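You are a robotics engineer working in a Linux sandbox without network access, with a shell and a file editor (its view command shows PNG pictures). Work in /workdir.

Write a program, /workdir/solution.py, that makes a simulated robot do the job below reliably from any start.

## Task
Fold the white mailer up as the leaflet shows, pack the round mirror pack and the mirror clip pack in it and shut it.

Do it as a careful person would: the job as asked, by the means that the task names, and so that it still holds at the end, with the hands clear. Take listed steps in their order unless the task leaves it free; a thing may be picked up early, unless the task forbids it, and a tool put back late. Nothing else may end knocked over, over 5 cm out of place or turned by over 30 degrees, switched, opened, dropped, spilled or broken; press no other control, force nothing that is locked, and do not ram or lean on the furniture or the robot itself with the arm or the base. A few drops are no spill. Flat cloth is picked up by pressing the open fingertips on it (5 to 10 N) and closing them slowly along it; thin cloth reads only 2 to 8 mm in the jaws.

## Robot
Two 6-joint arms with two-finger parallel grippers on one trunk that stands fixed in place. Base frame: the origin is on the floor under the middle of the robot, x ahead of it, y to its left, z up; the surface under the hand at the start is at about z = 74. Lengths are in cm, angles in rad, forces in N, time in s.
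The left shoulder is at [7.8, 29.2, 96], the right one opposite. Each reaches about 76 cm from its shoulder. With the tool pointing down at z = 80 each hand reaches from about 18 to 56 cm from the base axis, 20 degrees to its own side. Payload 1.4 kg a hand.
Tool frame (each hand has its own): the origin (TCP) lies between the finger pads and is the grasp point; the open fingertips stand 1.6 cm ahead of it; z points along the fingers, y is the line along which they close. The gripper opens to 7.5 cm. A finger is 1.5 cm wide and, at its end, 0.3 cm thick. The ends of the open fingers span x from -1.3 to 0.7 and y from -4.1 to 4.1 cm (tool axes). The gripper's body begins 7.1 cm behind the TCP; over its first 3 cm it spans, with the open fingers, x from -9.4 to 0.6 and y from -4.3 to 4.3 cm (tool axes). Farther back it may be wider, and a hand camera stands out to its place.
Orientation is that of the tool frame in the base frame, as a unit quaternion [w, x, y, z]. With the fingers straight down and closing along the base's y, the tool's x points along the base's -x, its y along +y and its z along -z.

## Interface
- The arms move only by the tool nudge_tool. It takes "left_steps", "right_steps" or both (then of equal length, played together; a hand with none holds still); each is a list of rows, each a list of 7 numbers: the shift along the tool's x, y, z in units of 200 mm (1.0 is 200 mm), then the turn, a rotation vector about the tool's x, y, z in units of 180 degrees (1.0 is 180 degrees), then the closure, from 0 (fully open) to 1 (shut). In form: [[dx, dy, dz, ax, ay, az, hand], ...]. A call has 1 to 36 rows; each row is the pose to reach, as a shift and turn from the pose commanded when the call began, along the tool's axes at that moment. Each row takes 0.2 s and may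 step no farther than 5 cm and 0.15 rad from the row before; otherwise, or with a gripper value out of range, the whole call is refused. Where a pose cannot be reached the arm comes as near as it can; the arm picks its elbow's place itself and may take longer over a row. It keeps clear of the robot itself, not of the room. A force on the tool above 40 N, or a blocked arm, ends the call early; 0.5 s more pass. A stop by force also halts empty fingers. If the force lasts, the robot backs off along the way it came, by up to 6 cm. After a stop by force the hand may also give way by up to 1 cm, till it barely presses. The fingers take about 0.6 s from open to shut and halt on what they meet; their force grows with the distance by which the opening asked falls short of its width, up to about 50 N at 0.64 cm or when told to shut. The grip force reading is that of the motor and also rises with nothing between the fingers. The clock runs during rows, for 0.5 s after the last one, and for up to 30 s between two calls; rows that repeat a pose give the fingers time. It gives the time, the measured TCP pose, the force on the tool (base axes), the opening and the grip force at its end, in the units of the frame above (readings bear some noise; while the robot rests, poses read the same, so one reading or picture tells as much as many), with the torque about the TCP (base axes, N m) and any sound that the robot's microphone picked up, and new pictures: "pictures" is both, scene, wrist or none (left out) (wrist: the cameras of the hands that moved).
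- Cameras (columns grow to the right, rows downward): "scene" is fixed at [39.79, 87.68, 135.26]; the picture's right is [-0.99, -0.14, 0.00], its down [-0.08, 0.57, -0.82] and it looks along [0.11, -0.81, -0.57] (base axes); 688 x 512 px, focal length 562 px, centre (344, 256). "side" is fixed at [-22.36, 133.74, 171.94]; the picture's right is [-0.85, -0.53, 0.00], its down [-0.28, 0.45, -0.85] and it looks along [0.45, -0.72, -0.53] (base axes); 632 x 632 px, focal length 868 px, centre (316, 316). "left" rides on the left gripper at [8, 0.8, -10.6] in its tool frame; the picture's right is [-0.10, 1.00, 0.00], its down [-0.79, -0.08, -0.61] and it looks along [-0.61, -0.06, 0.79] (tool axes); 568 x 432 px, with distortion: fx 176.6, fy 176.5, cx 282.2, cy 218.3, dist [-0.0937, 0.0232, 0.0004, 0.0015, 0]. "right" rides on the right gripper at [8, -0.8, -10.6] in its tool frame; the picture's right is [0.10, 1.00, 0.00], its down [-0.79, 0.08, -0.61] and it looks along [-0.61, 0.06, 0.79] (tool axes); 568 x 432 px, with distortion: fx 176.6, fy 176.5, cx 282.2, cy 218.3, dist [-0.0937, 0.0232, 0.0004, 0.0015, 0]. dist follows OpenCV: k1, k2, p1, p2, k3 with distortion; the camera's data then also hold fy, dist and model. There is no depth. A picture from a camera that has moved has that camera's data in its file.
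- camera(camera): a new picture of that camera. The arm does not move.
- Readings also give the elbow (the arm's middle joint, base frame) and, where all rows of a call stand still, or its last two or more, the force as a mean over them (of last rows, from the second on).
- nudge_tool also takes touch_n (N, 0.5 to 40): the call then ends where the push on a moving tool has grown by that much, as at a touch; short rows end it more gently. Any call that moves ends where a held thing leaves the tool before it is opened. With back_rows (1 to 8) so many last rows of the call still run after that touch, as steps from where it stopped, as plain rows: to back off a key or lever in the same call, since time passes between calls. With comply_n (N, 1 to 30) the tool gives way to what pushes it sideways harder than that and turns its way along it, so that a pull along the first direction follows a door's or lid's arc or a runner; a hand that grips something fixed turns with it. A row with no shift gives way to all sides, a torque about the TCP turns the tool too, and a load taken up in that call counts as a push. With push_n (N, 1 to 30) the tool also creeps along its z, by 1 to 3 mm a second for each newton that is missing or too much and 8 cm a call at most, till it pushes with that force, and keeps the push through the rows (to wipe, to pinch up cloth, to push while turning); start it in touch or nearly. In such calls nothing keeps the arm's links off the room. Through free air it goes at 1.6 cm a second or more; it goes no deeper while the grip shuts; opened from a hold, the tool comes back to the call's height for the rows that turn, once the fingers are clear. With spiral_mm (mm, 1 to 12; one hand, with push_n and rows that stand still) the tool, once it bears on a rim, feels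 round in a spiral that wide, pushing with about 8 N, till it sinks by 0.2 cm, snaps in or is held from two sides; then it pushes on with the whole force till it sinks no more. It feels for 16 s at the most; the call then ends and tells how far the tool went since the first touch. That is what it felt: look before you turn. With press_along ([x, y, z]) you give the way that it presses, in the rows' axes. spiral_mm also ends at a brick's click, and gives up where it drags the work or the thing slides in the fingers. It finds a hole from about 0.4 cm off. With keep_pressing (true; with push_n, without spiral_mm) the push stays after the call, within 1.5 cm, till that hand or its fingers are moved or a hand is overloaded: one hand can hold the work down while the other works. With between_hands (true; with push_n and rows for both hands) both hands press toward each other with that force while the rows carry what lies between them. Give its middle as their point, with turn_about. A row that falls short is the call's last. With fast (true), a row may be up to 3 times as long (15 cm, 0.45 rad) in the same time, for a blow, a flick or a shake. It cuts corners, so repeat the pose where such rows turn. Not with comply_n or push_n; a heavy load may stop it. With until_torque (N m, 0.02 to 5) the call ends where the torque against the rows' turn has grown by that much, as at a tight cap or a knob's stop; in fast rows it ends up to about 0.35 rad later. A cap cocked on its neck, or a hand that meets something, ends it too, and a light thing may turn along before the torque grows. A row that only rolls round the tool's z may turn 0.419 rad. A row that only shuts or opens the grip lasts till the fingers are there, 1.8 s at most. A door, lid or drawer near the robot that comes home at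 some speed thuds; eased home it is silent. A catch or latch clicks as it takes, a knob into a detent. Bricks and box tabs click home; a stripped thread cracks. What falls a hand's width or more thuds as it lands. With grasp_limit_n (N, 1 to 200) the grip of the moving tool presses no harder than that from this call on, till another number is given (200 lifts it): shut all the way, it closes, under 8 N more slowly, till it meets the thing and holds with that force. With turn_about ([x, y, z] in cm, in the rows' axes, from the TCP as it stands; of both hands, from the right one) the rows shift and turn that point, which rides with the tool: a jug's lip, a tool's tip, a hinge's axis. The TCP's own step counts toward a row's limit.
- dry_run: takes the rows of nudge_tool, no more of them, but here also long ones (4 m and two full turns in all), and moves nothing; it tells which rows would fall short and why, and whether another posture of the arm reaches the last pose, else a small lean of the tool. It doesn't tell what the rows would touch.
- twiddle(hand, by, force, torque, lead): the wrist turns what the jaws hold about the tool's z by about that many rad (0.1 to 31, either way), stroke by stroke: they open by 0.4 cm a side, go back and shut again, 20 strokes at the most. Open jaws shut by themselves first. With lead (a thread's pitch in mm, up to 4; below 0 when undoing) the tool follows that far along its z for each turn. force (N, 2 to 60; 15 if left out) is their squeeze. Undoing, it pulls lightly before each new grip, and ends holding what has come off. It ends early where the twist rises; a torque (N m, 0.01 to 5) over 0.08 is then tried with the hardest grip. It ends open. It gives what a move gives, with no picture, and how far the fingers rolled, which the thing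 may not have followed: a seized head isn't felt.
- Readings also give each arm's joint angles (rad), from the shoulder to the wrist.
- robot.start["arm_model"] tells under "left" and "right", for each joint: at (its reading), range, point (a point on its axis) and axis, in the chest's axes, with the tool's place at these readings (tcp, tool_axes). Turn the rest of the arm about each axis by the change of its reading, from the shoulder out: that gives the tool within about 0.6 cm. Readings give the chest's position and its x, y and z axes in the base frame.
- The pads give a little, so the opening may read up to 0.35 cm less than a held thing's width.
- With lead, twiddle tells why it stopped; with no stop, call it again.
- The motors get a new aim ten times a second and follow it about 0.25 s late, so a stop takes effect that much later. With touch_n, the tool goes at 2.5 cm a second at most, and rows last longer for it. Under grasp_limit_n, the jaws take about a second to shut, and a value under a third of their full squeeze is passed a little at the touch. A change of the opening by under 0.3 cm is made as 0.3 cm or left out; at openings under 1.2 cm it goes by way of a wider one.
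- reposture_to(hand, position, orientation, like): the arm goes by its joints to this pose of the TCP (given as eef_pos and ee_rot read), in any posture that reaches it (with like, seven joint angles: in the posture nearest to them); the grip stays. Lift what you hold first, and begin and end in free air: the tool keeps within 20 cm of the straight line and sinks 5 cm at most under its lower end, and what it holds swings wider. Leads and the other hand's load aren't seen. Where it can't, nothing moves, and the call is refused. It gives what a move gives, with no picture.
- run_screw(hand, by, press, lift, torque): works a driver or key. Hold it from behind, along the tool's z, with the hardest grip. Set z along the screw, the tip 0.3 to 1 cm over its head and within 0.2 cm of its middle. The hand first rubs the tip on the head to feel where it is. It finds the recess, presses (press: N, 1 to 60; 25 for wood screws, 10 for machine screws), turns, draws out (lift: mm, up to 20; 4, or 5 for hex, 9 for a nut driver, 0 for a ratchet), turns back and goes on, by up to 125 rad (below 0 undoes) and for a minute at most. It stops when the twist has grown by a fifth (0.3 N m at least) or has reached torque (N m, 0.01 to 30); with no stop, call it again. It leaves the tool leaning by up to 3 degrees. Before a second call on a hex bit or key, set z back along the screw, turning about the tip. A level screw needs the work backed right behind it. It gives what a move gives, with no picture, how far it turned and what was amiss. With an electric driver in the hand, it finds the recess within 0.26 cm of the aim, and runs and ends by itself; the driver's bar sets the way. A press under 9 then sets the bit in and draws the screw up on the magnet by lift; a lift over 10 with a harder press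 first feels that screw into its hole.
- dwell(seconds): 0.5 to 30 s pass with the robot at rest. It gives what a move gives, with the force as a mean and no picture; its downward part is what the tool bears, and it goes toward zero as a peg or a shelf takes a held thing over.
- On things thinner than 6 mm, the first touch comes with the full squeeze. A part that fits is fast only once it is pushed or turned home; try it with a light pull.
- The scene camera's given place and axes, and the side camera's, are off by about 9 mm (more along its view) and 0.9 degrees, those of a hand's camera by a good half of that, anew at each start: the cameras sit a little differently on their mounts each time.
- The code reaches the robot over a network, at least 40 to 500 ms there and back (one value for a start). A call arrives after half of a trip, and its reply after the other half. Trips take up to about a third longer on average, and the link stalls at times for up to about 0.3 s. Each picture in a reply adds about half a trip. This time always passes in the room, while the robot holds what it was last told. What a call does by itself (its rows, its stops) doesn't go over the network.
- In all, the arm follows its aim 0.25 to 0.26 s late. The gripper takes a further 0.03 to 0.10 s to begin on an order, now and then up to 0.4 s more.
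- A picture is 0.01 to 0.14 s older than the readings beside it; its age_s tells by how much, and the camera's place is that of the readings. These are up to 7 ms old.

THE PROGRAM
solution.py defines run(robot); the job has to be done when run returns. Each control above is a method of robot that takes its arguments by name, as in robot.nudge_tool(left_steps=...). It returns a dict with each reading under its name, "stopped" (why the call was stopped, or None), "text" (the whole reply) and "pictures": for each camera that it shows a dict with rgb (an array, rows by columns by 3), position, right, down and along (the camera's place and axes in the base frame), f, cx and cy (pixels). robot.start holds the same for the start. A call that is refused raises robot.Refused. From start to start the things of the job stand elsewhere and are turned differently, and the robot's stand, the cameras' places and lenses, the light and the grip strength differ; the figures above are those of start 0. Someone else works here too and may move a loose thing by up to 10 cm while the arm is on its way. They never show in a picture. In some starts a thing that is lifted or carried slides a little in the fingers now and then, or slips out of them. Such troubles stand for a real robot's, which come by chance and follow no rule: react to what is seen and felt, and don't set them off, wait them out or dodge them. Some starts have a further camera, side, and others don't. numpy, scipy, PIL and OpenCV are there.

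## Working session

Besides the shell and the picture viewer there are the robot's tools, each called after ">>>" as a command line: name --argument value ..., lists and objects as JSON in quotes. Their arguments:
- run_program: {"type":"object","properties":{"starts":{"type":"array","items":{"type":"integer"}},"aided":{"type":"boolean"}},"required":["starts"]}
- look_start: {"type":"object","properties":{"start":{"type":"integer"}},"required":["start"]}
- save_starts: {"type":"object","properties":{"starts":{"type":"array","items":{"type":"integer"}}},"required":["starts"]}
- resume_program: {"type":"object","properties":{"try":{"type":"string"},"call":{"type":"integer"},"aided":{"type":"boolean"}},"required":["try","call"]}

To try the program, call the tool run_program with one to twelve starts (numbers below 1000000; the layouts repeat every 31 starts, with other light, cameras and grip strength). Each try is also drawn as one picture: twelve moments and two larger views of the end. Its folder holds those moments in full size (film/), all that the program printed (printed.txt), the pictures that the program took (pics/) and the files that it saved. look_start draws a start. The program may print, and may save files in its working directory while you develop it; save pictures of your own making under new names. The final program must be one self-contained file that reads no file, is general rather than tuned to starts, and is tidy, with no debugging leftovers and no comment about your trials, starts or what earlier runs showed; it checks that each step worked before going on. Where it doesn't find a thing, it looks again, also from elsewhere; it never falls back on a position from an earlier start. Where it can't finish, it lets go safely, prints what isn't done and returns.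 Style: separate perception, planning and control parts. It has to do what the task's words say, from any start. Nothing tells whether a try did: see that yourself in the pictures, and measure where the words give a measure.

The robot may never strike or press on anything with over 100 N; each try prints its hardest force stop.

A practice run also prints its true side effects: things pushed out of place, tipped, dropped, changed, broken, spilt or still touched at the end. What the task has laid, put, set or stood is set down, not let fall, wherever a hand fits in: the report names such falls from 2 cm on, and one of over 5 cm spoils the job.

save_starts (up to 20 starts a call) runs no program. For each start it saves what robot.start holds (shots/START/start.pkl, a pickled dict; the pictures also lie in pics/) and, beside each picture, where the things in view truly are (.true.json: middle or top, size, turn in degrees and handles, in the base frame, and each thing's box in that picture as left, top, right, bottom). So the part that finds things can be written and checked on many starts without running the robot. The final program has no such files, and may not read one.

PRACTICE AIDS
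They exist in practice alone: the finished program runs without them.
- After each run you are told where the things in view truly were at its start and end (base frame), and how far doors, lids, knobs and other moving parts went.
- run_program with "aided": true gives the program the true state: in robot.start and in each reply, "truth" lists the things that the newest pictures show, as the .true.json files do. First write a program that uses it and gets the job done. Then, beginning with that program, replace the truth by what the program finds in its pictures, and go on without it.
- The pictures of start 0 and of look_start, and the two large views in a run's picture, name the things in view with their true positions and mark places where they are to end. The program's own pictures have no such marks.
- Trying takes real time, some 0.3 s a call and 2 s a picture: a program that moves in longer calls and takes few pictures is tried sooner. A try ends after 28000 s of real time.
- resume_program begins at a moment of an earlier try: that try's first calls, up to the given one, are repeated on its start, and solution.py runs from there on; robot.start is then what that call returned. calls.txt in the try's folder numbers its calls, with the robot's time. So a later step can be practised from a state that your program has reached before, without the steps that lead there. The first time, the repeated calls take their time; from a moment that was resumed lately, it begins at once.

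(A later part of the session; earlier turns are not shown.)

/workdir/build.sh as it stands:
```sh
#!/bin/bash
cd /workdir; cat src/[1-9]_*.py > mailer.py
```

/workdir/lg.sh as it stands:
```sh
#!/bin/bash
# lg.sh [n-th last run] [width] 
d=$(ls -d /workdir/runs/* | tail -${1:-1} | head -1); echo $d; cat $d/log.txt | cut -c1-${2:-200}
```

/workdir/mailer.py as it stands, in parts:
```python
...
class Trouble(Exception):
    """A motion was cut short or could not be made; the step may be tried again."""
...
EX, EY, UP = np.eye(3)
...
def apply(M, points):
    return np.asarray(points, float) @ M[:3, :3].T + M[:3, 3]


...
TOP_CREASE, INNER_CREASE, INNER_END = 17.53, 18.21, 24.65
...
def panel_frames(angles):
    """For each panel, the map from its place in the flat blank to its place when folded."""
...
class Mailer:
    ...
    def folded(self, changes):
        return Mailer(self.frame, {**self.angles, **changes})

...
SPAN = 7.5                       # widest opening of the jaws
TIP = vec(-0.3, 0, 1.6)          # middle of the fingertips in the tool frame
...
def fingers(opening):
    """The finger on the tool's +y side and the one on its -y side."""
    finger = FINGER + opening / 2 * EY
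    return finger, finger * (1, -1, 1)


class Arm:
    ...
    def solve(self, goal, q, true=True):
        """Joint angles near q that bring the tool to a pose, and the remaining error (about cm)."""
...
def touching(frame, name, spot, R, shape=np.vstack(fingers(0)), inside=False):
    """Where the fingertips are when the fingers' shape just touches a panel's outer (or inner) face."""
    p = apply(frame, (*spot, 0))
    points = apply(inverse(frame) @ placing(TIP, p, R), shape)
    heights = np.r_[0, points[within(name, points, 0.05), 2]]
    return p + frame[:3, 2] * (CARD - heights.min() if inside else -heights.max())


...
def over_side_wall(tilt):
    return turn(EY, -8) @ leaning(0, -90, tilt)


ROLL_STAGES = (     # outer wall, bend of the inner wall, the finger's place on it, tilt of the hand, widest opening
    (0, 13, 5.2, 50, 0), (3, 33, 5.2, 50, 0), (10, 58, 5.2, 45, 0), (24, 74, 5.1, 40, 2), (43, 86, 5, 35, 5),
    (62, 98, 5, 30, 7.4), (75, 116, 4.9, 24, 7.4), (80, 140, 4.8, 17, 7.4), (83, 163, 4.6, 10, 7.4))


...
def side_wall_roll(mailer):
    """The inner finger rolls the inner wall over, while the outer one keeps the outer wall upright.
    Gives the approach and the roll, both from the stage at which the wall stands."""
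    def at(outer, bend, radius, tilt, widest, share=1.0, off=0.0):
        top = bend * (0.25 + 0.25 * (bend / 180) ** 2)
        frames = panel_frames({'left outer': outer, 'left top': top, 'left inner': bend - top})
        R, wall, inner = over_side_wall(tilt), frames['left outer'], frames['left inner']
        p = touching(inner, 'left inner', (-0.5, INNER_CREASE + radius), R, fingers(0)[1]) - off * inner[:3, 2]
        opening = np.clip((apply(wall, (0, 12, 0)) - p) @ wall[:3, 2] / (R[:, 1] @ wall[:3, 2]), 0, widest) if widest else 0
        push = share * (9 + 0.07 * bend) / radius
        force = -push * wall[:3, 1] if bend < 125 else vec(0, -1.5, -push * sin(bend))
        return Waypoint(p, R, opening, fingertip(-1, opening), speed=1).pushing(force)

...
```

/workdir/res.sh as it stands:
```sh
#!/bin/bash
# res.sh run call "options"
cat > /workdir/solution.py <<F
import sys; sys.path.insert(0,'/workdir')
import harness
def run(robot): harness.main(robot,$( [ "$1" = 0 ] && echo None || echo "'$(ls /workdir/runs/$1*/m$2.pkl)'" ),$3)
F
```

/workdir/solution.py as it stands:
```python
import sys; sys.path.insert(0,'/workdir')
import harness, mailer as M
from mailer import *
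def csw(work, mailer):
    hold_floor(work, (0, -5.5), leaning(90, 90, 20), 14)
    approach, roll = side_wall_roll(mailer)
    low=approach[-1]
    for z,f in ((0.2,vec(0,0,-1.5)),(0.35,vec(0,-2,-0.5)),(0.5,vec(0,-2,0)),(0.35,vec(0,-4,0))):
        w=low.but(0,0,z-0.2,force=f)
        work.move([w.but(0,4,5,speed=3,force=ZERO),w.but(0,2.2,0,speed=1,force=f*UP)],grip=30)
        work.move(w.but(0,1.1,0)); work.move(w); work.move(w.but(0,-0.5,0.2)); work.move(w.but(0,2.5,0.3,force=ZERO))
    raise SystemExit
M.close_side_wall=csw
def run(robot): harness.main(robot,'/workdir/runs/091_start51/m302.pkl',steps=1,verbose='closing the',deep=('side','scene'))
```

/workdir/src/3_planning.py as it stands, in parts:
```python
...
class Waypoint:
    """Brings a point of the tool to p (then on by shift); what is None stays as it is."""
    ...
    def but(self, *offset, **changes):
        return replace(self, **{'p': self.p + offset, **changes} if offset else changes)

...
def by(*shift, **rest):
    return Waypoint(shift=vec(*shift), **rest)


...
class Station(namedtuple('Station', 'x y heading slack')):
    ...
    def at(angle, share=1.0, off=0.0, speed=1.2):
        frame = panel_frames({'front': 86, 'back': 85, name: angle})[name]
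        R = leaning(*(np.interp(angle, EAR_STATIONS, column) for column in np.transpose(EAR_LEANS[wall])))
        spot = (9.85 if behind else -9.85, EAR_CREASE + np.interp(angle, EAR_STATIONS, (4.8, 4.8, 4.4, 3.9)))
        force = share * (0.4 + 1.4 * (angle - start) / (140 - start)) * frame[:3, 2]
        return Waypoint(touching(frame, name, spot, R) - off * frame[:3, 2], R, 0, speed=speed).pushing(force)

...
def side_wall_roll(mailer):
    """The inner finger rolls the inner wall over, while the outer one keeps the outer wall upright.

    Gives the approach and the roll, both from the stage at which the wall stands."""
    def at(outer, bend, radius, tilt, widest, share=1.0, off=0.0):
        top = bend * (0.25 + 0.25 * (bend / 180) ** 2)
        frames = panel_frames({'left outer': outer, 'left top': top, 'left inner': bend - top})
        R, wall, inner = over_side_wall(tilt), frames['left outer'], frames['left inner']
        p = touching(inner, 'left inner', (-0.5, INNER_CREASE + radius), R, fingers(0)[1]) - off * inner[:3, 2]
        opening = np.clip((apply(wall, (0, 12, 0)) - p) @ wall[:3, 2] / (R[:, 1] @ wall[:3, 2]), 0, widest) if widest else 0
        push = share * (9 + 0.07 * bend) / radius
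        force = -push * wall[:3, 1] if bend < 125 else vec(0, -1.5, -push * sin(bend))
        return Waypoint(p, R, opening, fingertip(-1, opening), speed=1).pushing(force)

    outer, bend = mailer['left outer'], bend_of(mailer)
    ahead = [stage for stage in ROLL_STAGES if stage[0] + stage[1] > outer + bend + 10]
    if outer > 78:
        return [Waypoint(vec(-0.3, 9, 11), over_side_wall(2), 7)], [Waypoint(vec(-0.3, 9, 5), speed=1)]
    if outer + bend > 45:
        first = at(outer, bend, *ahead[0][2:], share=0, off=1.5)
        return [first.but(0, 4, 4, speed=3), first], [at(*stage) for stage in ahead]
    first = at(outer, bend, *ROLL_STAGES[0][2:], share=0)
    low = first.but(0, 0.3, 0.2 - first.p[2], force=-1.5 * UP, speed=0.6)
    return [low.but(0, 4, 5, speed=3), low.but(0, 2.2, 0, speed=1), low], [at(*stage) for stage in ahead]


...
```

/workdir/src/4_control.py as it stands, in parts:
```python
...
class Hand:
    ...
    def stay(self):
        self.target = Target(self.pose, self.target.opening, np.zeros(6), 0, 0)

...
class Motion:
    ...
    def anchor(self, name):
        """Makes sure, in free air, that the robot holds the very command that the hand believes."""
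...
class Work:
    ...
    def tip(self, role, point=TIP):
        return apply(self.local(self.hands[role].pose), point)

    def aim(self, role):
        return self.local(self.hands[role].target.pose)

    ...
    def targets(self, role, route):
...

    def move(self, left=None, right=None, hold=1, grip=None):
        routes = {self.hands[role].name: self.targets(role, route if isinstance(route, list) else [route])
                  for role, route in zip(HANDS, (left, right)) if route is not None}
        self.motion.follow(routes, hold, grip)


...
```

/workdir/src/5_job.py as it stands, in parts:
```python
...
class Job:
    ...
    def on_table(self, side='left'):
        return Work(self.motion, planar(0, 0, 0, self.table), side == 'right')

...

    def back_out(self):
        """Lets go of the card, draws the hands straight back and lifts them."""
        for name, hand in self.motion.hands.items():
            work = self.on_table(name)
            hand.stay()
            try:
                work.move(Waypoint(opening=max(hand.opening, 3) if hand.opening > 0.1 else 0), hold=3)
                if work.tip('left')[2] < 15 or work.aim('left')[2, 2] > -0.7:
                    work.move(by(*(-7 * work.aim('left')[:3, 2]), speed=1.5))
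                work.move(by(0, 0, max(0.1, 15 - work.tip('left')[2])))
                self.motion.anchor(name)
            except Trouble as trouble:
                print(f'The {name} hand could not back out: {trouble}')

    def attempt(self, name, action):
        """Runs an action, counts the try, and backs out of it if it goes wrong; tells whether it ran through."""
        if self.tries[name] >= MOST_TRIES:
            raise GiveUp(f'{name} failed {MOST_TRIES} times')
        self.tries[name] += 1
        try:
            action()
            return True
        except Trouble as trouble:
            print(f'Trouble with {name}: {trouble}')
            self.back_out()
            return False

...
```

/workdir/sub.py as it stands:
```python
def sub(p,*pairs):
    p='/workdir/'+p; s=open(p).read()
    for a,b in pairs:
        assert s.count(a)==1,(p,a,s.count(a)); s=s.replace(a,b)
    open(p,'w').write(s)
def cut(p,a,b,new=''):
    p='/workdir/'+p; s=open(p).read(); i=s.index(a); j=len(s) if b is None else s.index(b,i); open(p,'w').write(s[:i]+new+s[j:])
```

>>> resume_program --try "091_start51" --call 302 --aided true

```text
start 51: the program ran to its end; ended at 886 s after 68 calls; force stops 0; side effects: mailer is still touched; picture: runs/093_start51/film.png
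truly, at the start (base frame, cm): white mailer middle [39.7, 22.3, 74.1], turned -55.0 degrees; round mirror pack middle [35.0, 51.2, 75.0], turned -180.0 degrees; white mailer inside top [40.0, 22.6, 74.3], turned -55.0 degrees; mirror clip pack middle [43.4, -19.6, 75.0], turned -35.0 degrees; white mailer left wall top middle [29.3, 36.9, 74.1], turned to 0.0 degrees (shut 90.0, open 0.0); white mailer left outer wall middle [31.4, 33.9, 74.1], turned to 0.0 degrees (shut 90.0, open 0.0); white mailer left inner wall middle [27.2, 39.9, 74.1], turned to 0.0 degrees (shut 90.0, open 0.0); white mailer left back ear middle [39.9, 39.0, 74.1], turned to 0.0 degrees (shut 90.0, open 0.0); white mailer left front ear middle [23.8, 27.6, 74.1], turned to -0.0 degrees (shut 90.0, open 0.0); white mailer left lid wing middle [48.9, 43.9, 74.1], turned to 0.0 degrees (shut 90.0, open 0.0); white mailer back wall middle [47.8, 28.1, 74.1], turned to -0.0 degrees (shut 90.0, open 0.0); white mailer front wall middle [31.5, 16.5, 74.1], turned to 0.0 degrees (shut 90.0, open 0.0); white mailer lid middle [55.8, 33.8, 74.1], turned to 0.0 degrees (shut 90.0, open 0.0); white mailer right outer wall middle [47.9, 10.7, 74.1], turned to 0.0 degrees (shut 90.0, open 0.0); white mailer right back ear middle [55.5, 17.0, 74.1], turned to 0.0 degrees (shut 90.0, open 0.0); white mailer tuck flap middle [63.6, 39.3, 74.1], turned to -0.0 degrees (shut 90.0, open 0.0)
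truly, at the end (base frame, cm): white mailer middle [39.1, -0.7, 74.1], turned -91.0 degrees; round mirror pack middle [35.6, 53.1, 75.0], turned 159.0 degrees; white mailer inside top [39.5, -0.7, 74.3], turned -91.0 degrees; mirror clip pack middle [35.4, -43.6, 75.0], turned 19.0 degrees; white mailer left inner wall middle [39.3, 9.4, 77.5], turned to 86.8 degrees (shut 90.0, open 0.0); white mailer left outer wall middle [39.3, 10.1, 77.5], turned to 89.6 degrees (shut 90.0, open 0.0); white mailer left front ear middle [35.5, 9.8, 77.5], turned to 89.6 degrees (shut 90.0, open 0.0); white mailer left back ear middle [43.1, 9.7, 77.5], turned to 89.6 degrees (shut 90.0, open 0.0); white mailer right inner wall middle [38.8, -22.1, 75.3], turned to 17.0 degrees (shut 90.0, open 0.0); white mailer left wall top middle [39.3, 9.8, 80.8], turned to 92.6 degrees (shut 90.0, open 0.0); white mailer front wall middle [32.4, -0.6, 77.5], turned to 88.2 degrees (shut 90.0, open 0.0); white mailer back wall middle [45.9, -0.8, 77.5], turned to 87.8 degrees (shut 90.0, open 0.0); white mailer right wall top middle [38.9, -18.6, 74.2], turned to 1.3 degrees (shut 90.0, open 0.0); white mailer right outer wall middle [38.9, -14.9, 74.2], turned to 0.7 degrees (shut 90.0, open 0.0); white mailer left lid wing middle [49.2, 11.3, 86.8], turned to 16.0 degrees (shut 90.0, open 0.0); white mailer lid middle [49.5, -0.9, 86.3], turned to -30.3 degrees (shut 90.0, open 0.0)
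truly, parts that move: white mailer left wall top turns from 90 (shut) to 0 (open) degrees: 0 at the start, 0 to 92.7 on the way, 92.6 at the end; white mailer left outer wall turns from 90 (shut) to 0 (open) degrees: 0 at the start, 0 to 89.6 on the way, 89.6 at the end; white mailer left inner wall turns from 90 (shut) to 0 (open) degrees: 0 at the start, 0 to 86.8 on the way, 86.8 at the end; white mailer left back ear turns from 90 (shut) to 0 (open) degrees: 0 at the start, 0 to 89.6 on the way, 89.6 at the end; white mailer left front ear turns from 90 (shut) to 0 (open) degrees: -0 at the start, -0 to 89.6 on the way, 89.6 at the end; white mailer left lid wing turns from 90 (shut) to 0 (open) degrees: 0 at the start, 0 to 16 on the way, 16 at the end; white mailer back wall turns from 90 (shut) to 0 (open) degrees: -0 at the start, -0 to 87.8 on the way, 87.8 at the end; white mailer front wall turns from 90 (shut) to 0 (open) degrees: 0 at the start, 0 to 88.2 on the way, 88.2 at the end
```

```bash
cd /workdir; ./lg.sh
```

```text
/workdir/runs/093_start51
[307 832]    (40.2 -0.1 0.5)  
[307 832] == closing the right wall 
[310 840]     . r [-0.1 -5.5  0.3] err [-0.1 -0.   0.3] F [ 1.  1. 20.] o 0.07 >>  
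[313 844]     . l [-0.5 26.4  0. ] err [-0.   0.2 -0.2] F [1. 2. 4.] o 0.0 >>  
[316 846]     . l [-0.3 25.6  0. ] err [ 0.2  0.6 -0.2] F [ 5.  5. -0.] o 0.0 >>  
[319 848]     . l [-0.2 24.5  0. ] err [ 0.3  0.5 -0.2] F [ 3.  6. -2.] o 0.0 >>  
[322 850]     . l [-0.2 24.1  0. ] err [ 0.3  0.7 -0.4] F [ 4.  6. -2.] o 0.0 >>  
[325 852]     . l [-0.4 26.5  0.5] err [ 0.1  0.1 -0. ] F [-5. -3.  3.] o 0.0 >>  
[328 856]     . l [-0.5 26.3  0.2] err [ 0.   0.1 -0.2] F [1. 2. 3.] o 0.0 >>  
[331 857]     . l [-0.8 24.5  0.5] err [-0.3 -0.6  0.1] F [ 4.  3. -3.] o 0.0 >>  
[334 859]     . l [-0.6 23.6  0.4] err [-0.1 -0.4  0.1] F [ 5.  4. -3.] o 0.0 >>  rt=1 ri=17
[337 861]     . l [-0.6 23.2  0.6] err [-0.1 -0.2  0. ] F [ 3.  4. -3.] o 0.0 >>  rt=2 ri=19
[340 863]     . l [-0.4 26.4  0.7] err [ 0.1 -0.   0.1] F [-4. -3.  1.] o 0.0 >>  rt=1 ri=17
[343 866]     . l [-0.4 26.1  0.5] err [ 0.1 -0.  -0. ] F [1. 2. 2.] o 0.0 >>  
[346 868]     . l [-0.6 24.3  0.9] err [-0.1 -0.7  0.4] rot [-2.  1.  0.] F [ 4.  4. -3.] o 0.0 >>  
[349 870]     . l [-0.6 23.5  0.8] err [-0.1 -0.5  0.3] F [ 4.  5. -4.] o 0.0 >>  ri=18
[352 872]     . l [-0.5 23.1  1. ] err [ 0.  -0.3  0.3] F [ 3.  4. -2.] o 0.0 >>  ro=2 rt=3 ri=20
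[355 874]     . l [-0.4 26.5  0.9] err [0.1 0.  0.1] F [-5. -3.  2.] o 0.0 >>  ro=1 rt=1 ri=17
[358 877]     . l [-0.5 26.1  0.2] err [ 0.   0.  -0.1] F [-1.  1.  2.] o 0.0 >>  
[361 879]     . l [-0.9 23.7  0.9] err [-0.4 -1.3  0.6] rot [-3.  1. -0.] F [ 4.  4. -3.] o 0.0 >>  
[364 881]     . l [-0.7 23.   0.9] err [-0.2 -1.   0.6] rot [-3.  1.  0.] F [ 4.  5. -3.] o 0.0 >>  ro=2 rt=3 ri=19
[367 883]     . l [-0.7 22.5  1.1] err [-0.2 -0.9  0.5] rot [-2.  1.  0.] F [ 4.  4. -4.] o 0.0 >>  ro=3 rt=4 ri=21
[370 885]     . l [-0.4 26.4  0.7] err [ 0.1 -0.   0. ] F [-5. -4.  3.] o 0.0 >>  ro=1 rt=1 ri=17
[370 885] END
```

```bash
cd /workdir && python - <<'E'
from sub import *
sub('src/3_planning.py',
("""    low = first.but(0, 0.3, 0.2 - first.p[2], force=-1.5 * UP, speed=0.6)
    return [low.but(0, 4, 5, speed=3), low.but(0, 2.2, 0, speed=1), low], [at(*stage) for stage in ahead]
""","""    low = first.but(0, 0.3, 0.3 - first.p[2], force=-0.5 * UP)
    approach = [low.but(0, 4, 5, speed=3), low.but(0, 2.2, 0), low.but(force=low.force - 2 * EY, speed=0.6)]
    return approach, [at(*stage) for stage in ahead]
"""))
E
./build.sh; ./res.sh 091 340 "steps=4,stop_at='pressing',verbose=' right wall'"
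```

```text
(no output)
```

>>> resume_program --try "091_start51" --call 340 --aided true

```text
start 51: the program ran to its end; ended at 1233 s after 81 calls; force stops 2, the hardest at 40 N; side effects: none; picture: runs/094_start51/film.png
truly, at the start (base frame, cm): white mailer middle [39.7, 22.3, 74.1], turned -55.0 degrees; round mirror pack middle [35.0, 51.2, 75.0], turned -180.0 degrees; white mailer inside top [40.0, 22.6, 74.3], turned -55.0 degrees; mirror clip pack middle [43.4, -19.6, 75.0], turned -35.0 degrees; white mailer left wall top middle [29.3, 36.9, 74.1], turned to 0.0 degrees (shut 90.0, open 0.0); white mailer left outer wall middle [31.4, 33.9, 74.1], turned to 0.0 degrees (shut 90.0, open 0.0); white mailer left inner wall middle [27.2, 39.9, 74.1], turned to 0.0 degrees (shut 90.0, open 0.0); white mailer left back ear middle [39.9, 39.0, 74.1], turned to 0.0 degrees (shut 90.0, open 0.0); white mailer left front ear middle [23.8, 27.6, 74.1], turned to -0.0 degrees (shut 90.0, open 0.0); white mailer left lid wing middle [48.9, 43.9, 74.1], turned to 0.0 degrees (shut 90.0, open 0.0); white mailer back wall middle [47.8, 28.1, 74.1], turned to -0.0 degrees (shut 90.0, open 0.0); white mailer front wall middle [31.5, 16.5, 74.1], turned to 0.0 degrees (shut 90.0, open 0.0); white mailer lid middle [55.8, 33.8, 74.1], turned to 0.0 degrees (shut 90.0, open 0.0); white mailer right outer wall middle [47.9, 10.7, 74.1], turned to 0.0 degrees (shut 90.0, open 0.0); white mailer right back ear middle [55.5, 17.0, 74.1], turned to 0.0 degrees (shut 90.0, open 0.0); white mailer tuck flap middle [63.6, 39.3, 74.1], turned to -0.0 degrees (shut 90.0, open 0.0)
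truly, at the end (base frame, cm): white mailer middle [27.3, -0.3, 80.3], turned -65.0 degrees; round mirror pack middle [35.6, 53.1, 75.0], turned 159.0 degrees; white mailer inside top [27.5, -0.1, 80.0], turned -65.0 degrees; mirror clip pack middle [35.4, -43.6, 75.0], turned 19.0 degrees; white mailer right front ear middle [33.3, -9.0, 84.8], turned to 89.3 degrees (shut 90.0, open 0.0); white mailer left wall top middle [28.4, 11.9, 82.7], turned to 91.3 degrees (shut 90.0, open 0.0); white mailer left front ear middle [24.3, 10.0, 84.8], turned to 89.6 degrees (shut 90.0, open 0.0); white mailer right outer wall middle [35.1, -10.8, 81.2], turned to 52.1 degrees (shut 90.0, open 0.0); white mailer right wall top middle [38.5, -11.5, 82.3], turned to 29.5 degrees (shut 90.0, open 0.0); white mailer left outer wall middle [25.5, 10.9, 81.5], turned to 89.6 degrees (shut 90.0, open 0.0); white mailer right inner wall middle [38.6, -8.2, 82.9], turned to 74.1 degrees (shut 90.0, open 0.0); white mailer front wall middle [28.0, 0.1, 87.6], turned to 91.1 degrees (shut 90.0, open 0.0); white mailer left lid wing middle [35.8, 17.2, 76.4], turned to 16.0 degrees (shut 90.0, open 0.0); white mailer right back ear middle [35.6, -8.0, 78.1], turned to 88.1 degrees (shut 90.0, open 0.0); white mailer lid middle [40.8, 6.2, 75.7], turned to -28.7 degrees (shut 90.0, open 0.0); white mailer back wall middle [32.2, 2.1, 75.3], turned to 91.0 degrees (shut 90.0, open 0.0)
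truly, parts that move: white mailer left wall top turns from 90 (shut) to 0 (open) degrees: 0 at the start, 0 to 92.7 on the way, 91.3 at the end; white mailer left outer wall turns from 90 (shut) to 0 (open) degrees: 0 at the start, 0 to 89.6 on the way, 89.6 at the end; white mailer left inner wall turns from 90 (shut) to 0 (open) degrees: 0 at the start, 0 to 88.1 on the way, 88.1 at the end; white mailer left back ear turns from 90 (shut) to 0 (open) degrees: 0 at the start, 0 to 89.6 on the way, 89.6 at the end; white mailer left front ear turns from 90 (shut) to 0 (open) degrees: -0 at the start, -0 to 89.6 on the way, 89.6 at the end; white mailer left lid wing turns from 90 (shut) to 0 (open) degrees: 0 at the start, 0 to 16 on the way, 16 at the end; white mailer back wall turns from 90 (shut) to 0 (open) degrees: -0 at the start, -0 to 91.2 on the way, 91 at the end; white mailer front wall turns from 90 (shut) to 0 (open) degrees: 0 at the start, 0 to 91.2 on the way, 91.1 at the end
Trouble with closing the right wall: stopped in row 14 (right hand): the force on the tool passed its limit at 40 N (the readings are from after the stop)
Trouble with closing the right wall: stopped in row 15 (right hand): the held thing left the tool
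Gave up (the mailer is lost from sight). Not done: folding the tray, packing, shutting the lid.
```

```bash
cd /workdir; ./lg.sh
```

```text
/workdir/runs/094_start51
[345 931]    (40.2 0.0 0.1)  
[345 931] == folding the right front ear 1
[355 973]    (40.3 0.2 0.3) rfe=92 
[355 973] == raising the right wall 
[356 982]     . r [-0.2 -5.4  0.3] err [-0.2  0.1  0.3] F [ 0.  1. 22.] o 0.07
[357 985]     . l [-0.5 19.8  4.3] err [ 0.   0.5 -0.1] F [1. 1. 3.] o 4.48
[358 990]     . l [-0.5 19.3  4.2] err [-0.  -0.1 -0.1] rot [0. 0. 2.] F [0. 1. 3.] o 0.22
[359 994]     . l [-0.4 11.1 11. ] err [ 0.1  0.5 -0.3] rot [ 1.  0. -2.] F [-6.  8. -2.] o 0.22
[361 1007]     . l [-0.4 15.2  9. ] err [ 0.1 -0.1 -0. ] F [ 7. -4.  0.] o 0.22
[362 1009]     . l [-1.2 13.9 13.9] err [-0.1 -0.1  0.1] F [-1.  0. -3.] o 3.48
[363 1012]     . r [-0.  -5.1 10.3] err [-0.   0.4  0.3] F [ 0. -0. -2.] o 0.07
[368 1016]    (40.3 0.1 -0.1) rbe=83 ro=38 ri=33 
[368 1016] == closing the right wall 2
[369 1025]     . r [-0.1 -5.5  0.3] err [-0.1  0.   0.3] F [-3. -1. 20.] o 0.07
[370 1029]     . l [-0.3 19.2  8.7] err [ 0.1  0.3 -0.2] F [1. 1. 2.] o 4.29
[371 1033]     . l [-0.7  9.5  5.5] err [-0.3 -0.5  2.8] rot [-5.  2. -0.] F [-6. 11. 16.] o 4.48
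[372 1035]     . l [-0.7  9.2  5.5] err [-0.4 -0.9  4.6] rot [-7.  3.  0.] F [-3. 12. 26.] o 4.55
[373 1054]     . l [-0.7  9.1  5.5] err [-0.4 -1.4  4.6] rot [-7.  2.  0.] F [ 1.  3. 20.] o 3.66
[374 1056]     . l [-0.8  9.7  5. ] err [-0.5 -0.8  4.1] rot [-5.  2.  1.] F [-4. -0. 30.] o 3.74
[375 1062]     . l [-0.8  9.8  4.8] err [-0.5 -0.7  3.9] rot [-5.  2.  1.] F [-4. -1. 29.] o 3.66
[376 1065]   STOP stopped in row 14 (right hand): the force on the tool passed its limit at 40 N (the readings are from after the stop); the commanded pose is now the measured one
[376 1065]     . l [-0.6  9.4  5.1] err [0. 0. 0.] F [ 0. -0.  4.] o 3.63
[376 1065] PRINT Trouble with closing the right wall: stopped in row 14 (right hand): the force on the tool passed its limit at 40 N (the readings are from after the stop)
[377 1067]     . l [40.3  5.4  0.5] err [-0. -0.  0.] F [ 1. -0.  6.] o 0.07
[378 1069]     . l [40.3  7.8  6.9] err [-0.1  0.  -0.2] F [-2. -0. -2.] o 0.07
[379 1071]     . l [40.6  7.6 15.3] err [ 0.3 -0.2  0.1] F [ 2. -2. -1.] o 0.07
[381 1073]     . l [39.8  9.7  5.1] err [ 0.1  0.2 -0.1] F [ 1. -0.  4.] o 3.51
[382 1075]     . l [38.9 10.7 11.7] err [-0.   0.3 -0.4] F [-1. -1. -2.] o 3.51
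[383 1076]     . l [39.  10.7 15. ] err [ 0.   0.4 -0.4] F [-0.  0. -3.] o 3.51
[389 1081]    (40.1 1.1 0.5) rbe=89 ro=47 ri=45 
[389 1081] == closing the right wall 3
[390 1091]     . r [-0.1 -5.3  0.3] err [-0.1  0.2  0.3] F [ 2.  2. 21.] o 0.07
[391 1094]     . l [-0.1 16.7  9.6] err [ 0.2  0.2 -0.1] F [1. 2. 2.] o 5.03
[392 1098]     . l [-0.6  9.5  5.3] err [-0.1 -0.5  2.7] rot [-4.  2.  0.] F [-5.  9. 15.] o 4.29
[393 1100]     . l [-0.6  9.1  5.3] err [-0.3 -1.   4.4] rot [-6.  2.  0.] F [-5.  9. 25.] o 4.37
[394 1116]   ! stopped in row 15 (right hand): the held thing left the tool; the commanded pose is now the measured one
[394 1116]   STOP stopped in row 15 (right hand): the held thing left the tool; the commanded pose is now the measured one
[394 1116]     . l [-0.3  9.8  3.5] err [0. 0. 0.] F [-1.  1.  2.] o 1.48
[394 1116] PRINT Trouble with closing the right wall: stopped in row 15 (right hand): the held thing left the tool
[395 1117]     . l [40.2  6.3  0.5] err [ 0.  -0.1  0. ] F [ 1. -0.  6.] o 0.07
[396 1119]     . l [40.1  8.9  7. ] err [ 0.   0.  -0.1] F [ 0. -1. -4.] o 0.07
[397 1121]     . l [40.3  8.8 15.2] err [ 0.3 -0.   0.1] F [-2.  0. -3.] o 0.07
[399 1123]     . l [40.   8.8  3.6] err [ 0.  -0.4  0.1] F [ 6. -3.  0.] o 3.0
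[400 1125]     . l [39.   9.3 10.5] err [ 0.1 -0.3  0.1] F [-1. -0. -4.] o 3.03
[401 1126]     . l [39.1  9.3 15.2] err [ 0.1 -0.3  0.3] F [ 0.  0. -3.] o 3.03
[407 1132]    LOST | TRUE ro=52 rbend=104 off(10.9 -4.2 -26.5) TILT 70 29s
[412 1163]    LOST | TRUE ro=52 rbend=104 off(10.9 -4.2 -26.5) TILT 70 32s
[417 1196]    LOST | TRUE ro=52 rbend=104 off(10.9 -4.2 -26.5) TILT 70 32s
[417 1196] PRINT Gave up (the mailer is lost from sight). Not done: folding the tray, packing, shutting the lid.
[421 1233] END
```

```bash
cd /workdir && python - <<'E'
from sub import *
sub('src/3_planning.py',
("""ROLL_STAGES = (     # outer wall, bend of the inner wall, the finger's place on it, tilt of the hand, widest opening
    (0, 13, 5.2, 50, 0), (3, 33, 5.2, 50, 0), (10, 58, 5.2, 45, 0), (24, 74, 5.1, 40, 2), (43, 86, 5, 35, 5),
    (62, 98, 5, 30, 7.4), (75, 116, 4.9, 24, 7.4), (80, 140, 4.8, 17, 7.4), (83, 163, 4.6, 10, 7.4))
""","""ROLL_STAGES = (     # outer wall, bend of the inner wall, the finger's place on it, tilt of the hand, opening
    (0, 13, 5.2, 50, 0), (3, 33, 5.2, 50, 0), (10, 58, 5.2, 45, 0), (24, 74, 5.0, 40, 3), (43, 86, 4.7, 35, 7),
    (62, 98, 4.7, 30, 7.4), (75, 116, 4.8, 24, 5.6), (80, 140, 4.8, 17, 3.9), (83, 163, 4.6, 10, 2.3))
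"""),
("def at(outer, bend, radius, tilt, widest, share","def at(outer, bend, radius, tilt, opening, share"),
("""        opening = np.clip((apply(wall, (0, 12, 0)) - p) @ wall[:3, 2] / (R[:, 1] @ wall[:3, 2]), 0, widest) if widest else 0
""","""        print(outer,bend,p,opening,np.clip((apply(wall, (0, 12, 0)) - p) @ wall[:3, 2] / (R[:, 1] @ wall[:3, 2]), 0, 9))
"""))
E
./build.sh; python - <<'E'
from mailer import *
np.set_printoptions(precision=2,suppress=True)
side_wall_roll(Mailer(np.eye(4)).folded({'left inner':12}))
E
```

```text
0.0 12.0 [-0.5  23.65 -0.42] 0 0.0
3 33 [-0.5  22.95  2.93] 0 2.894640876047863
10 58 [-0.5  20.42  6.26] 0 5.540802143584969
24 74 [-0.5  17.09  8.36] 3 5.7174935223085575
43 86 [-0.5  13.24  9.2 ] 7 5.256423266815306
62 98 [-0.5   9.6   8.58] 7.4 5.211817049214386
75 116 [-0.5   7.51  6.56] 5.6 5.089268443014017
80 140 [-0.5   7.68  4.31] 3.9 4.00828745934288
83 163 [-0.5   8.97  2.94] 2.3 2.3368384834343505
```

```bash
cd /workdir && grep -n "print(" src/3_planning.py; sed -n '/^ROLL_STAGES/,/^# ---- The packs/p' src/3_planning.py; sed -n '/^def seat_side_wall/,/^def choose_grasp/p' src/4_control.py; cat solution.py | head -5
```

```text
290:        print(outer,bend,p,opening,np.clip((apply(wall, (0, 12, 0)) - p) @ wall[:3, 2] / (R[:, 1] @ wall[:3, 2]), 0, 9))
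330:    swept = [footprint(between(a, b, u, ZERO), GRID, 6.5) for a, b in zip(frames, frames[1:]) for u in np.linspace(0, 1, 5)]
ROLL_STAGES = (     # outer wall, bend of the inner wall, the finger's place on it, tilt of the hand, opening
    (0, 13, 5.2, 50, 0), (3, 33, 5.2, 50, 0), (10, 58, 5.2, 45, 0), (24, 74, 5.0, 40, 3), (43, 86, 4.7, 35, 7),
    (62, 98, 4.7, 30, 7.4), (75, 116, 4.8, 24, 5.6), (80, 140, 4.8, 17, 3.9), (83, 163, 4.6, 10, 2.3))


def bend_of(mailer):
    return mailer['left top'] + mailer['left inner']


def side_wall_roll(mailer):
    """The inner finger rolls the inner wall over, while the outer one keeps the outer wall upright.

    Gives the approach and the roll, both from the stage at which the wall stands."""
    def at(outer, bend, radius, tilt, opening, share=1.0, off=0.0):
        top = bend * (0.25 + 0.25 * (bend / 180) ** 2)
        frames = panel_frames({'left outer': outer, 'left top': top, 'left inner': bend - top})
        R, wall, inner = over_side_wall(tilt), frames['left outer'], frames['left inner']
        p = touching(inner, 'left inner', (-0.5, INNER_CREASE + radius), R, fingers(0)[1]) - off * inner[:3, 2]
        print(outer,bend,p,opening,np.clip((apply(wall, (0, 12, 0)) - p) @ wall[:3, 2] / (R[:, 1] @ wall[:3, 2]), 0, 9))
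        push = share * (9 + 0.07 * bend) / radius
        force = -push * wall[:3, 1] if bend < 125 else vec(0, -1.5, -push * sin(bend))
        return Waypoint(p, R, opening, fingertip(-1, opening), speed=1).pushing(force)

    outer, bend = mailer['left outer'], bend_of(mailer)
    ahead = [stage for stage in ROLL_STAGES if stage[0] + stage[1] > outer + bend + 10]
    if outer > 78:
        return [Waypoint(vec(-0.3, 9, 11), over_side_wall(2), 7)], [Waypoint(vec(-0.3, 9, 5), speed=1)]
    if outer + bend > 45:
        first = at(outer, bend, *ahead[0][2:], share=0, off=1.5)
        return [first.but(0, 4, 4, speed=3), first], [at(*stage) for stage in ahead]
    first = at(outer, bend, *ROLL_STAGES[0][2:], share=0)
    low = first.but(0, 0.3, 0.3 - first.p[2], force=-0.5 * UP)
    approach = [low.but(0, 4, 5, speed=3), low.but(0, 2.2, 0), low.but(force=low.force - 2 * EY, speed=0.6)]
    return approach, [at(*stage) for stage in ahead]


def inner_wall_handle(outer, slope, out=0.0):
    """The jaws on the inner wall, which stands at `slope` to the table."""
    frame = panel_frames({'left outer': outer, 'left top': (slope - outer) / 4,
                          'left inner': (slope - outer) * 3 / 4})['left inner']
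    R = over_side_wall(90 - slope)
    return Waypoint(apply(frame, (-0.5, INNER_END - 2.3, CARD / 2)) - out * R[:, 2], R, speed=1)


# ---- The packs ---------------------------------------------------------------------------
def seat_side_wall(work):
    """A low, hard pinch brings the tabs over their slots; then the inner finger drags them in."""
    outward = 5.5 * EY
    work.move([Waypoint(vec(-0.3, 10.1, 2.5), over_side_wall(2), 3.4, speed=0.8), Waypoint(vec(-0.3, 10.1, 0.9), speed=0.6)])
    work.move([Waypoint(vec(-0.3, 10.5, 0.9), opening=1.1, rows=8), Waypoint(opening=0, rows=3)], hold=6, grip=45)
    if work.opening('left') < 0.55:
        raise Trouble('the side wall has slipped off the finger')
    work.move(Waypoint(force=outward - 6 * UP, speed=1), hold=4, grip=9)
    work.move(Waypoint(opening=1.25, force=outward - 6 * UP), hold=2)
    work.move(by(0, 0, -0.5, force=outward - 16 * UP, rows=12), hold=2)
    work.move([Waypoint(opening=3, force=-12 * UP, rows=4), Waypoint(speed=1), Waypoint(vec(0, 10.2, 9.5), speed=1.5)])


def press_side_walls(work, roles):
    """Shut fingers press on the top of the side wall next to them."""
    tops = [Waypoint(vec(0, 10.2 * SIGN[role], 7.1), over_side_wall(2 * SIGN[role]), 0) for role in roles]
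    work.move(*(top.but(0, 0, 2.4) for top in tops), hold=8, grip=20)
    work.move(*([top.but(speed=0.5), Waypoint(force=-20 * UP, speed=0.7)] for top in tops))
    work.move(*([Waypoint(speed=1.5), by(0, 0, 4)] for _ in tops))


def raise_outer_wall(work, mailer):
    """Lifts a flat outer wall by its inner wall, where that is bent too far for a finger to roll both."""
    start, slope = mailer['left outer'], mailer['left outer'] + bend_of(mailer)
    hold_floor(work, (0, -5.5), leaning(90, 90, 20), 14)
    work.move([inner_wall_handle(start, slope, 7).but(opening=4.5, speed=3), inner_wall_handle(start, slope)])
    work.move(Waypoint(opening=0), hold=8, grip=30)
    if not 0.08 < work.opening('left') < 0.8:
        raise Trouble('the jaws missed the inner wall')
    work.move([inner_wall_handle(outer, np.interp(outer, (start, 80), (slope, 110))) for outer in np.linspace(start, 80, 6)])
    work.wait(10)
    work.move([inner_wall_handle(outer, 105) for outer in (65, 50, 40)])
    work.move([Waypoint(opening=3.5, rows=4), inner_wall_handle(40, 105, 5).but(speed=2)])
    work.move(right=letting_up(10))


def close_side_wall(work, mailer):
    """Rolls a side wall over the ears and presses it down; tells whether its tabs clicked home."""
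    clicks = work.motion.clicks
    hold_floor(work, (0, -5.5), leaning(90, 90, 20), 14)
    approach, roll = side_wall_roll(mailer)
    work.move(approach, grip=30)
    work.move(roll)
    seat_side_wall(work)
    press_side_walls(work, ['left'])
    work.move(right=letting_up(10))
    return work.motion.clicks > clicks


def choose_grasp(work, pack, frame):
import sys; sys.path.insert(0,'/workdir')
import harness
def run(robot): harness.main(robot,'/workdir/runs/091_start51/m340.pkl',steps=4,stop_at='pressing',verbose=' right wall')
```

```bash
cd /workdir && sed -i '/^        print(outer,bend/d' src/3_planning.py && python - <<'E'
from sub import *
sub('src/3_planning.py',
("(75, 116, 4.8, 24, 5.6), (80, 140, 4.8, 17, 3.9), (83, 163, 4.6, 10, 2.3))","(75, 116, 4.8, 24, 5.8), (80, 140, 4.8, 17, 4), (83, 163, 4.6, 10, 2.3))"))
sub('src/4_control.py',
("""    work.move(roll)
""","""    work.move(roll)
    if work.tip('left')[2] > apply(work.aim('left'), TIP)[2] + 1.8:
        raise Trouble('the inner wall did not go down')
"""))
cut('src/5_job.py',"    def back_out(self):","    def attempt(",'''    def back_out(self):
        """Lets go of the card, draws the hands straight back and lifts them; a hand that holds the card down goes last."""
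        for hand in sorted(self.motion.hands.values(), key=lambda hand: hand.opening < 0.1):
            work = self.on_table(hand.name)
            hand.stay()
            try:
                work.move(Waypoint(opening=np.clip(hand.opening + 1.5, 3.5, SPAN) if hand.opening > 0.1 else 0), hold=3)
                if work.tip('left')[2] < 15 or work.aim('left')[2, 2] > -0.7:
                    work.move(work.first_reachable('left', [by(*(-7 * work.aim('left')[:3, 2] + lift * UP), speed=1.5)
                                                            for lift in (0, 2, -2, 4)] + [by(0, 0, 5)]))
                work.move(by(0, 0, max(0.1, 15 - work.tip('left')[2])))
                self.motion.anchor(hand.name)
            except Trouble as trouble:
                print(f'The {hand.name} hand could not back out: {trouble}')

''')
sub('src/4_control.py',
("""    def move(self, left=None""","""    def first_reachable(self, role, waypoints):
        hand = self.hands[role]
        return next((w for w in waypoints if hand.arm.solve(self.targets(role, [w])[0].pose, hand.q)[1] < 0.3), waypoints[-1])

    def move(self, left=None"""))
E
./build.sh; ./res.sh 094 368 "steps=3,stop_at='pressing',verbose=' right wall'"
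```

```text
(no output)
```

>>> resume_program --try "094_start51" --call 368 --aided true

```text
start 51: the program ran to its end; ended at 1117 s after 51 calls; force stops 1, the hardest at 40 N; side effects: none; picture: runs/095_start51/film.png
truly, at the start (base frame, cm): white mailer middle [39.7, 22.3, 74.1], turned -55.0 degrees; round mirror pack middle [35.0, 51.2, 75.0], turned -180.0 degrees; white mailer inside top [40.0, 22.6, 74.3], turned -55.0 degrees; mirror clip pack middle [43.4, -19.6, 75.0], turned -35.0 degrees; white mailer left wall top middle [29.3, 36.9, 74.1], turned to 0.0 degrees (shut 90.0, open 0.0); white mailer left outer wall middle [31.4, 33.9, 74.1], turned to 0.0 degrees (shut 90.0, open 0.0); white mailer left inner wall middle [27.2, 39.9, 74.1], turned to 0.0 degrees (shut 90.0, open 0.0); white mailer left back ear middle [39.9, 39.0, 74.1], turned to 0.0 degrees (shut 90.0, open 0.0); white mailer left front ear middle [23.8, 27.6, 74.1], turned to -0.0 degrees (shut 90.0, open 0.0); white mailer left lid wing middle [48.9, 43.9, 74.1], turned to 0.0 degrees (shut 90.0, open 0.0); white mailer back wall middle [47.8, 28.1, 74.1], turned to -0.0 degrees (shut 90.0, open 0.0); white mailer front wall middle [31.5, 16.5, 74.1], turned to 0.0 degrees (shut 90.0, open 0.0); white mailer lid middle [55.8, 33.8, 74.1], turned to 0.0 degrees (shut 90.0, open 0.0); white mailer right outer wall middle [47.9, 10.7, 74.1], turned to 0.0 degrees (shut 90.0, open 0.0); white mailer right back ear middle [55.5, 17.0, 74.1], turned to 0.0 degrees (shut 90.0, open 0.0); white mailer tuck flap middle [63.6, 39.3, 74.1], turned to -0.0 degrees (shut 90.0, open 0.0)
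truly, at the end (base frame, cm): white mailer middle [39.3, -0.4, 74.1], turned -91.0 degrees; round mirror pack middle [35.6, 53.1, 75.0], turned 159.0 degrees; white mailer inside top [39.7, -0.4, 74.3], turned -91.0 degrees; mirror clip pack middle [35.4, -43.6, 75.0], turned 19.0 degrees; white mailer right inner wall middle [39.1, -15.4, 82.1], turned to 71.7 degrees (shut 90.0, open 0.0); white mailer right wall top middle [39.1, -16.5, 78.8], turned to 0.9 degrees (shut 90.0, open 0.0); white mailer left wall top middle [39.4, 10.1, 80.8], turned to 91.2 degrees (shut 90.0, open 0.0); white mailer left lid wing middle [48.6, 11.6, 87.0], turned to 16.0 degrees (shut 90.0, open 0.0); white mailer right front ear middle [35.5, -10.7, 77.3], turned to 92.7 degrees (shut 90.0, open 0.0); white mailer right lid wing middle [48.9, -12.7, 86.6], turned to -1.3 degrees (shut 90.0, open 0.0); white mailer right outer wall middle [39.1, -13.7, 76.4], turned to 41.4 degrees (shut 90.0, open 0.0); white mailer left outer wall middle [39.4, 10.5, 77.5], turned to 89.6 degrees (shut 90.0, open 0.0); white mailer left inner wall middle [39.4, 9.7, 77.5], turned to 88.2 degrees (shut 90.0, open 0.0); white mailer right back ear middle [42.7, -11.0, 77.3], turned to 87.7 degrees (shut 90.0, open 0.0); white mailer front wall middle [32.7, -0.3, 77.5], turned to 91.1 degrees (shut 90.0, open 0.0); white mailer lid middle [48.9, -0.5, 86.5], turned to -30.0 degrees (shut 90.0, open 0.0)
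truly, parts that move: white mailer left wall top turns from 90 (shut) to 0 (open) degrees: 0 at the start, 0 to 91.7 on the way, 91.2 at the end; white mailer left outer wall turns from 90 (shut) to 0 (open) degrees: 0 at the start, 0 to 89.6 on the way, 89.6 at the end; white mailer left inner wall turns from 90 (shut) to 0 (open) degrees: 0 at the start, 0 to 88.2 on the way, 88.2 at the end; white mailer left back ear turns from 90 (shut) to 0 (open) degrees: 0 at the start, 0 to 89.6 on the way, 89.6 at the end; white mailer left front ear turns from 90 (shut) to 0 (open) degrees: -0 at the start, -0 to -0 on the way, -0 at the end; white mailer left lid wing turns from 90 (shut) to 0 (open) degrees: 0 at the start, 0 to 16 on the way, 16 at the end; white mailer back wall turns from 90 (shut) to 0 (open) degrees: -0 at the start, -0 to 91.2 on the way, 91.1 at the end; white mailer front wall turns from 90 (shut) to 0 (open) degrees: 0 at the start, 0 to 91.2 on the way, 91.1 at the end
Trouble with closing the right wall: the inner wall did not go down
The right hand could not back out: stopped in row 6 (left hand): the force on the tool passed its limit at 40 N (the readings are from after the stop)
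Trouble with closing the right wall: the inner wall did not go down
Trouble with closing the right wall: the inner wall did not go down
```

```bash
cd /workdir; ./lg.sh
```

```text
/workdir/runs/095_start51
[373 1019]    (40.3 -0.0 -0.2)  
[373 1019] == closing the right wall 2
[374 1027]     . r [-0.1 -5.5  0.3] err [-0.1 -0.   0.3] F [-2. -1. 20.] o 0.07
[375 1031]     . l [-0.2 20.4  7.6] err [ 0.   0.4 -0.3] F [2. 1. 2.] o 6.99
[376 1035]     . l [-0.6  9.5  5.4] err [-0.1 -0.5  2.8] rot [-6.  2.  0.] F [-5. 14. 15.] o 4.92
[376 1035] PRINT Trouble with closing the right wall: the inner wall did not go down
[377 1036]     . l [39.9  9.5  4.6] err [ 0.2 -0.  -0.8] rot [ 2. -0.  1.] F [-2. -1. -1.] o 6.44
[378 1039]   STOP stopped in row 6 (left hand): the force on the tool passed its limit at 40 N (the readings are from after the stop); the commanded pose is now the measured one
[378 1039]     . l [39.5 10.7 12.4] err [0. 0. 0.] F [-2.  1.  2.] o 6.33
[378 1039] PRINT The right hand could not back out: stopped in row 6 (left hand): the force on the tool passed its limit at 40 N (the readings are from after the stop)
[379 1040]     . l [40.2  5.5  0.5] err [-0. -0. -0.] F [ 1. -0.  5.] o 0.07
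[380 1042]     . l [40.2  7.9  7. ] err [-0.   0.  -0.1] F [-1.  0. -3.] o 0.07
[381 1044]     . l [40.4  7.8 15.1] err [ 0.1 -0.1  0. ] F [ 0.  1. -2.] o 0.07
[388 1050]    (40.4 0.2 0.3) rbe=88 ri=44 
[388 1050] == closing the right wall 3
[389 1059]     . r [-0.1 -5.4  0.3] err [-0.1  0.1  0.3] F [ 1.  1. 21.] o 0.07
[390 1063]     . l [-0.2 19.3  7.7] err [ 0.   0.2 -0.2] F [0. 1. 3.] o 6.99
[391 1067]     . l [-0.5  9.5  5.4] err [-0.  -0.5  2.8] rot [-6.  2. -0.] F [-5. 11. 15.] o 5.03
[391 1067] PRINT Trouble with closing the right wall: the inner wall did not go down
[392 1068]     . l [40.2  9.5  4.5] err [ 0.2  0.2 -0.9] rot [ 2. -0.  1.] F [-2.  0. -1.] o 6.51
[393 1070]     . l [39.3 11.1 12.2] err [ 0.1 -0.1  0.1] F [-0. -0. -3.] o 6.51
[394 1072]     . l [39.3 11.2 15.3] err [ 0.1 -0.   0.4] F [-0.  0. -2.] o 6.51
[395 1073]     . l [40.4  5.4  0.5] err [ 0.1 -0.2  0.2] F [-1.  2.  8.] o 0.07
[396 1075]     . l [40.4  7.8  7.2] err [ 0.1 -0.2  0.3] F [-0. -1. -3.] o 0.07
[397 1076]     . l [40.5  7.8 15. ] err [ 0.2 -0.2  0.3] F [-1. -1. -2.] o 0.07
[402 1081]    (40.4 0.2 0.2) rt=40 ri=37 
[402 1081] == closing the right wall 4
[403 1091]     . r [-0.1 -5.4  0.3] err [-0.1  0.1  0.3] F [ 1. -0. 20.] o 0.07
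[404 1094]     . l [-0.2 19.2  7.7] err [-0.   0.3 -0.2] F [1. 1. 3.] o 7.03
[405 1098]     . l [-0.5  9.5  5.4] err [-0.  -0.5  2.7] rot [-5.  2. -0.] F [-5. 12. 14.] o 4.92
[405 1098] PRINT Trouble with closing the right wall: the inner wall did not go down
[406 1100]     . l [40.2  9.1  5.2] err [ 0.2 -0.2 -0.2] F [-5.  1. -0.] o 6.47
[407 1102]   ! stopped in row 6 (right hand): the held thing left the tool; the commanded pose is now the measured one
[407 1102]   STOP stopped in row 6 (right hand): the held thing left the tool; the commanded pose is now the measured one
[408 1104]     . l [39.3 10.8 12.5] err [ 0.  -0.3  0.4] F [0. 1. 1.] o 6.36
[409 1105]     . l [39.4 10.8 15. ] err [ 0.2 -0.3  0.4] F [-1. -0. -3.] o 6.36
[411 1107]     . l [40.3  5.6  0.5] err [ 0.1 -0.2  0.2] F [ 2. -0.  7.] o 0.07
[412 1109]     . l [40.3  8.1  6.9] err [0.1 0.  0. ] F [-1. -1. -3.] o 0.07
[413 1111]     . l [40.4  8.  15.3] err [ 0.2 -0.   0.4] F [ 0. -0. -2.] o 0.07
[419 1116]    (40.4 0.2 0.5)  
[419 1116] END
```

```bash
cd /workdir && python - <<'E'
from mailer import *
np.set_printoptions(precision=2,suppress=True)
for outer,bend,radius,tilt in ((62,98,4.7,30),(86,100,4.7,26),(88,120,4.8,22),(88,142,4.8,17),(86,163,4.6,10)):
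  for top in (bend * (0.25 + 0.25 * (bend / 180) ** 2), max(bend-110,5)):
    frames = panel_frames({'left outer': outer, 'left top': top, 'left inner': bend - top})
    R, wall, inner = over_side_wall(tilt), frames['left outer'], frames['left inner']
    p = touching(inner, 'left inner', (-0.5, INNER_CREASE + radius), R, fingers(0)[1])
    o=(apply(wall, (0, 12, 0)) - p) @ wall[:3, 2] / (R[:, 1] @ wall[:3, 2])
    print(outer,bend,round(top),p,round(o,2),p+o*R[:,1])
E
```

```text
62 98 32 [-0.5   9.6   8.58] 5.21 [-0.14 14.11  6.  ]
62 98 5 [-0.5   9.91  8.53] 4.91 [-0.16 14.16  6.1 ]
86 100 33 [-0.5   6.27  7.19] 5.6 [-0.16 11.3   4.76]
86 100 5 [-0.5   6.58  7.27] 5.27 [-0.18 11.32  4.99]
88 120 43 [-0.5   6.26  5.32] 5.21 [-0.23 11.09  3.38]
88 120 10 [-0.5   6.62  5.48] 4.84 [-0.25 11.1   3.68]
88 142 58 [-0.5   7.25  3.69] 3.99 [-0.34 11.06  2.54]
88 142 32 [-0.5   7.47  3.9 ] 3.77 [-0.35 11.07  2.81]
86 163 74 [-0.5   8.83  2.84] 2.34 [-0.44 11.14  2.43]
86 163 53 [-0.5   8.96  3.05] 2.23 [-0.45 11.16  2.67]
```

```bash
cd /workdir && python - <<'E'
from sub import *
sub('src/3_planning.py',
("(62, 98, 4.7, 30, 7.4), (75, 116, 4.8, 24, 5.8), (80, 140, 4.8, 17, 4), (83, 163, 4.6, 10, 2.3))",
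 "(62, 94, 4.7, 30, 7.4), (86, 96, 4.7, 26, 5.3), (88, 120, 4.8, 22, 4.8), (88, 142, 4.8, 17, 3.7), (86, 163, 4.6, 10, 2.3))"))
E
./build.sh; ./res.sh 094 368 "steps=2,stop_at='pressing',verbose=' right wall'"
```

```text
(no output)
```

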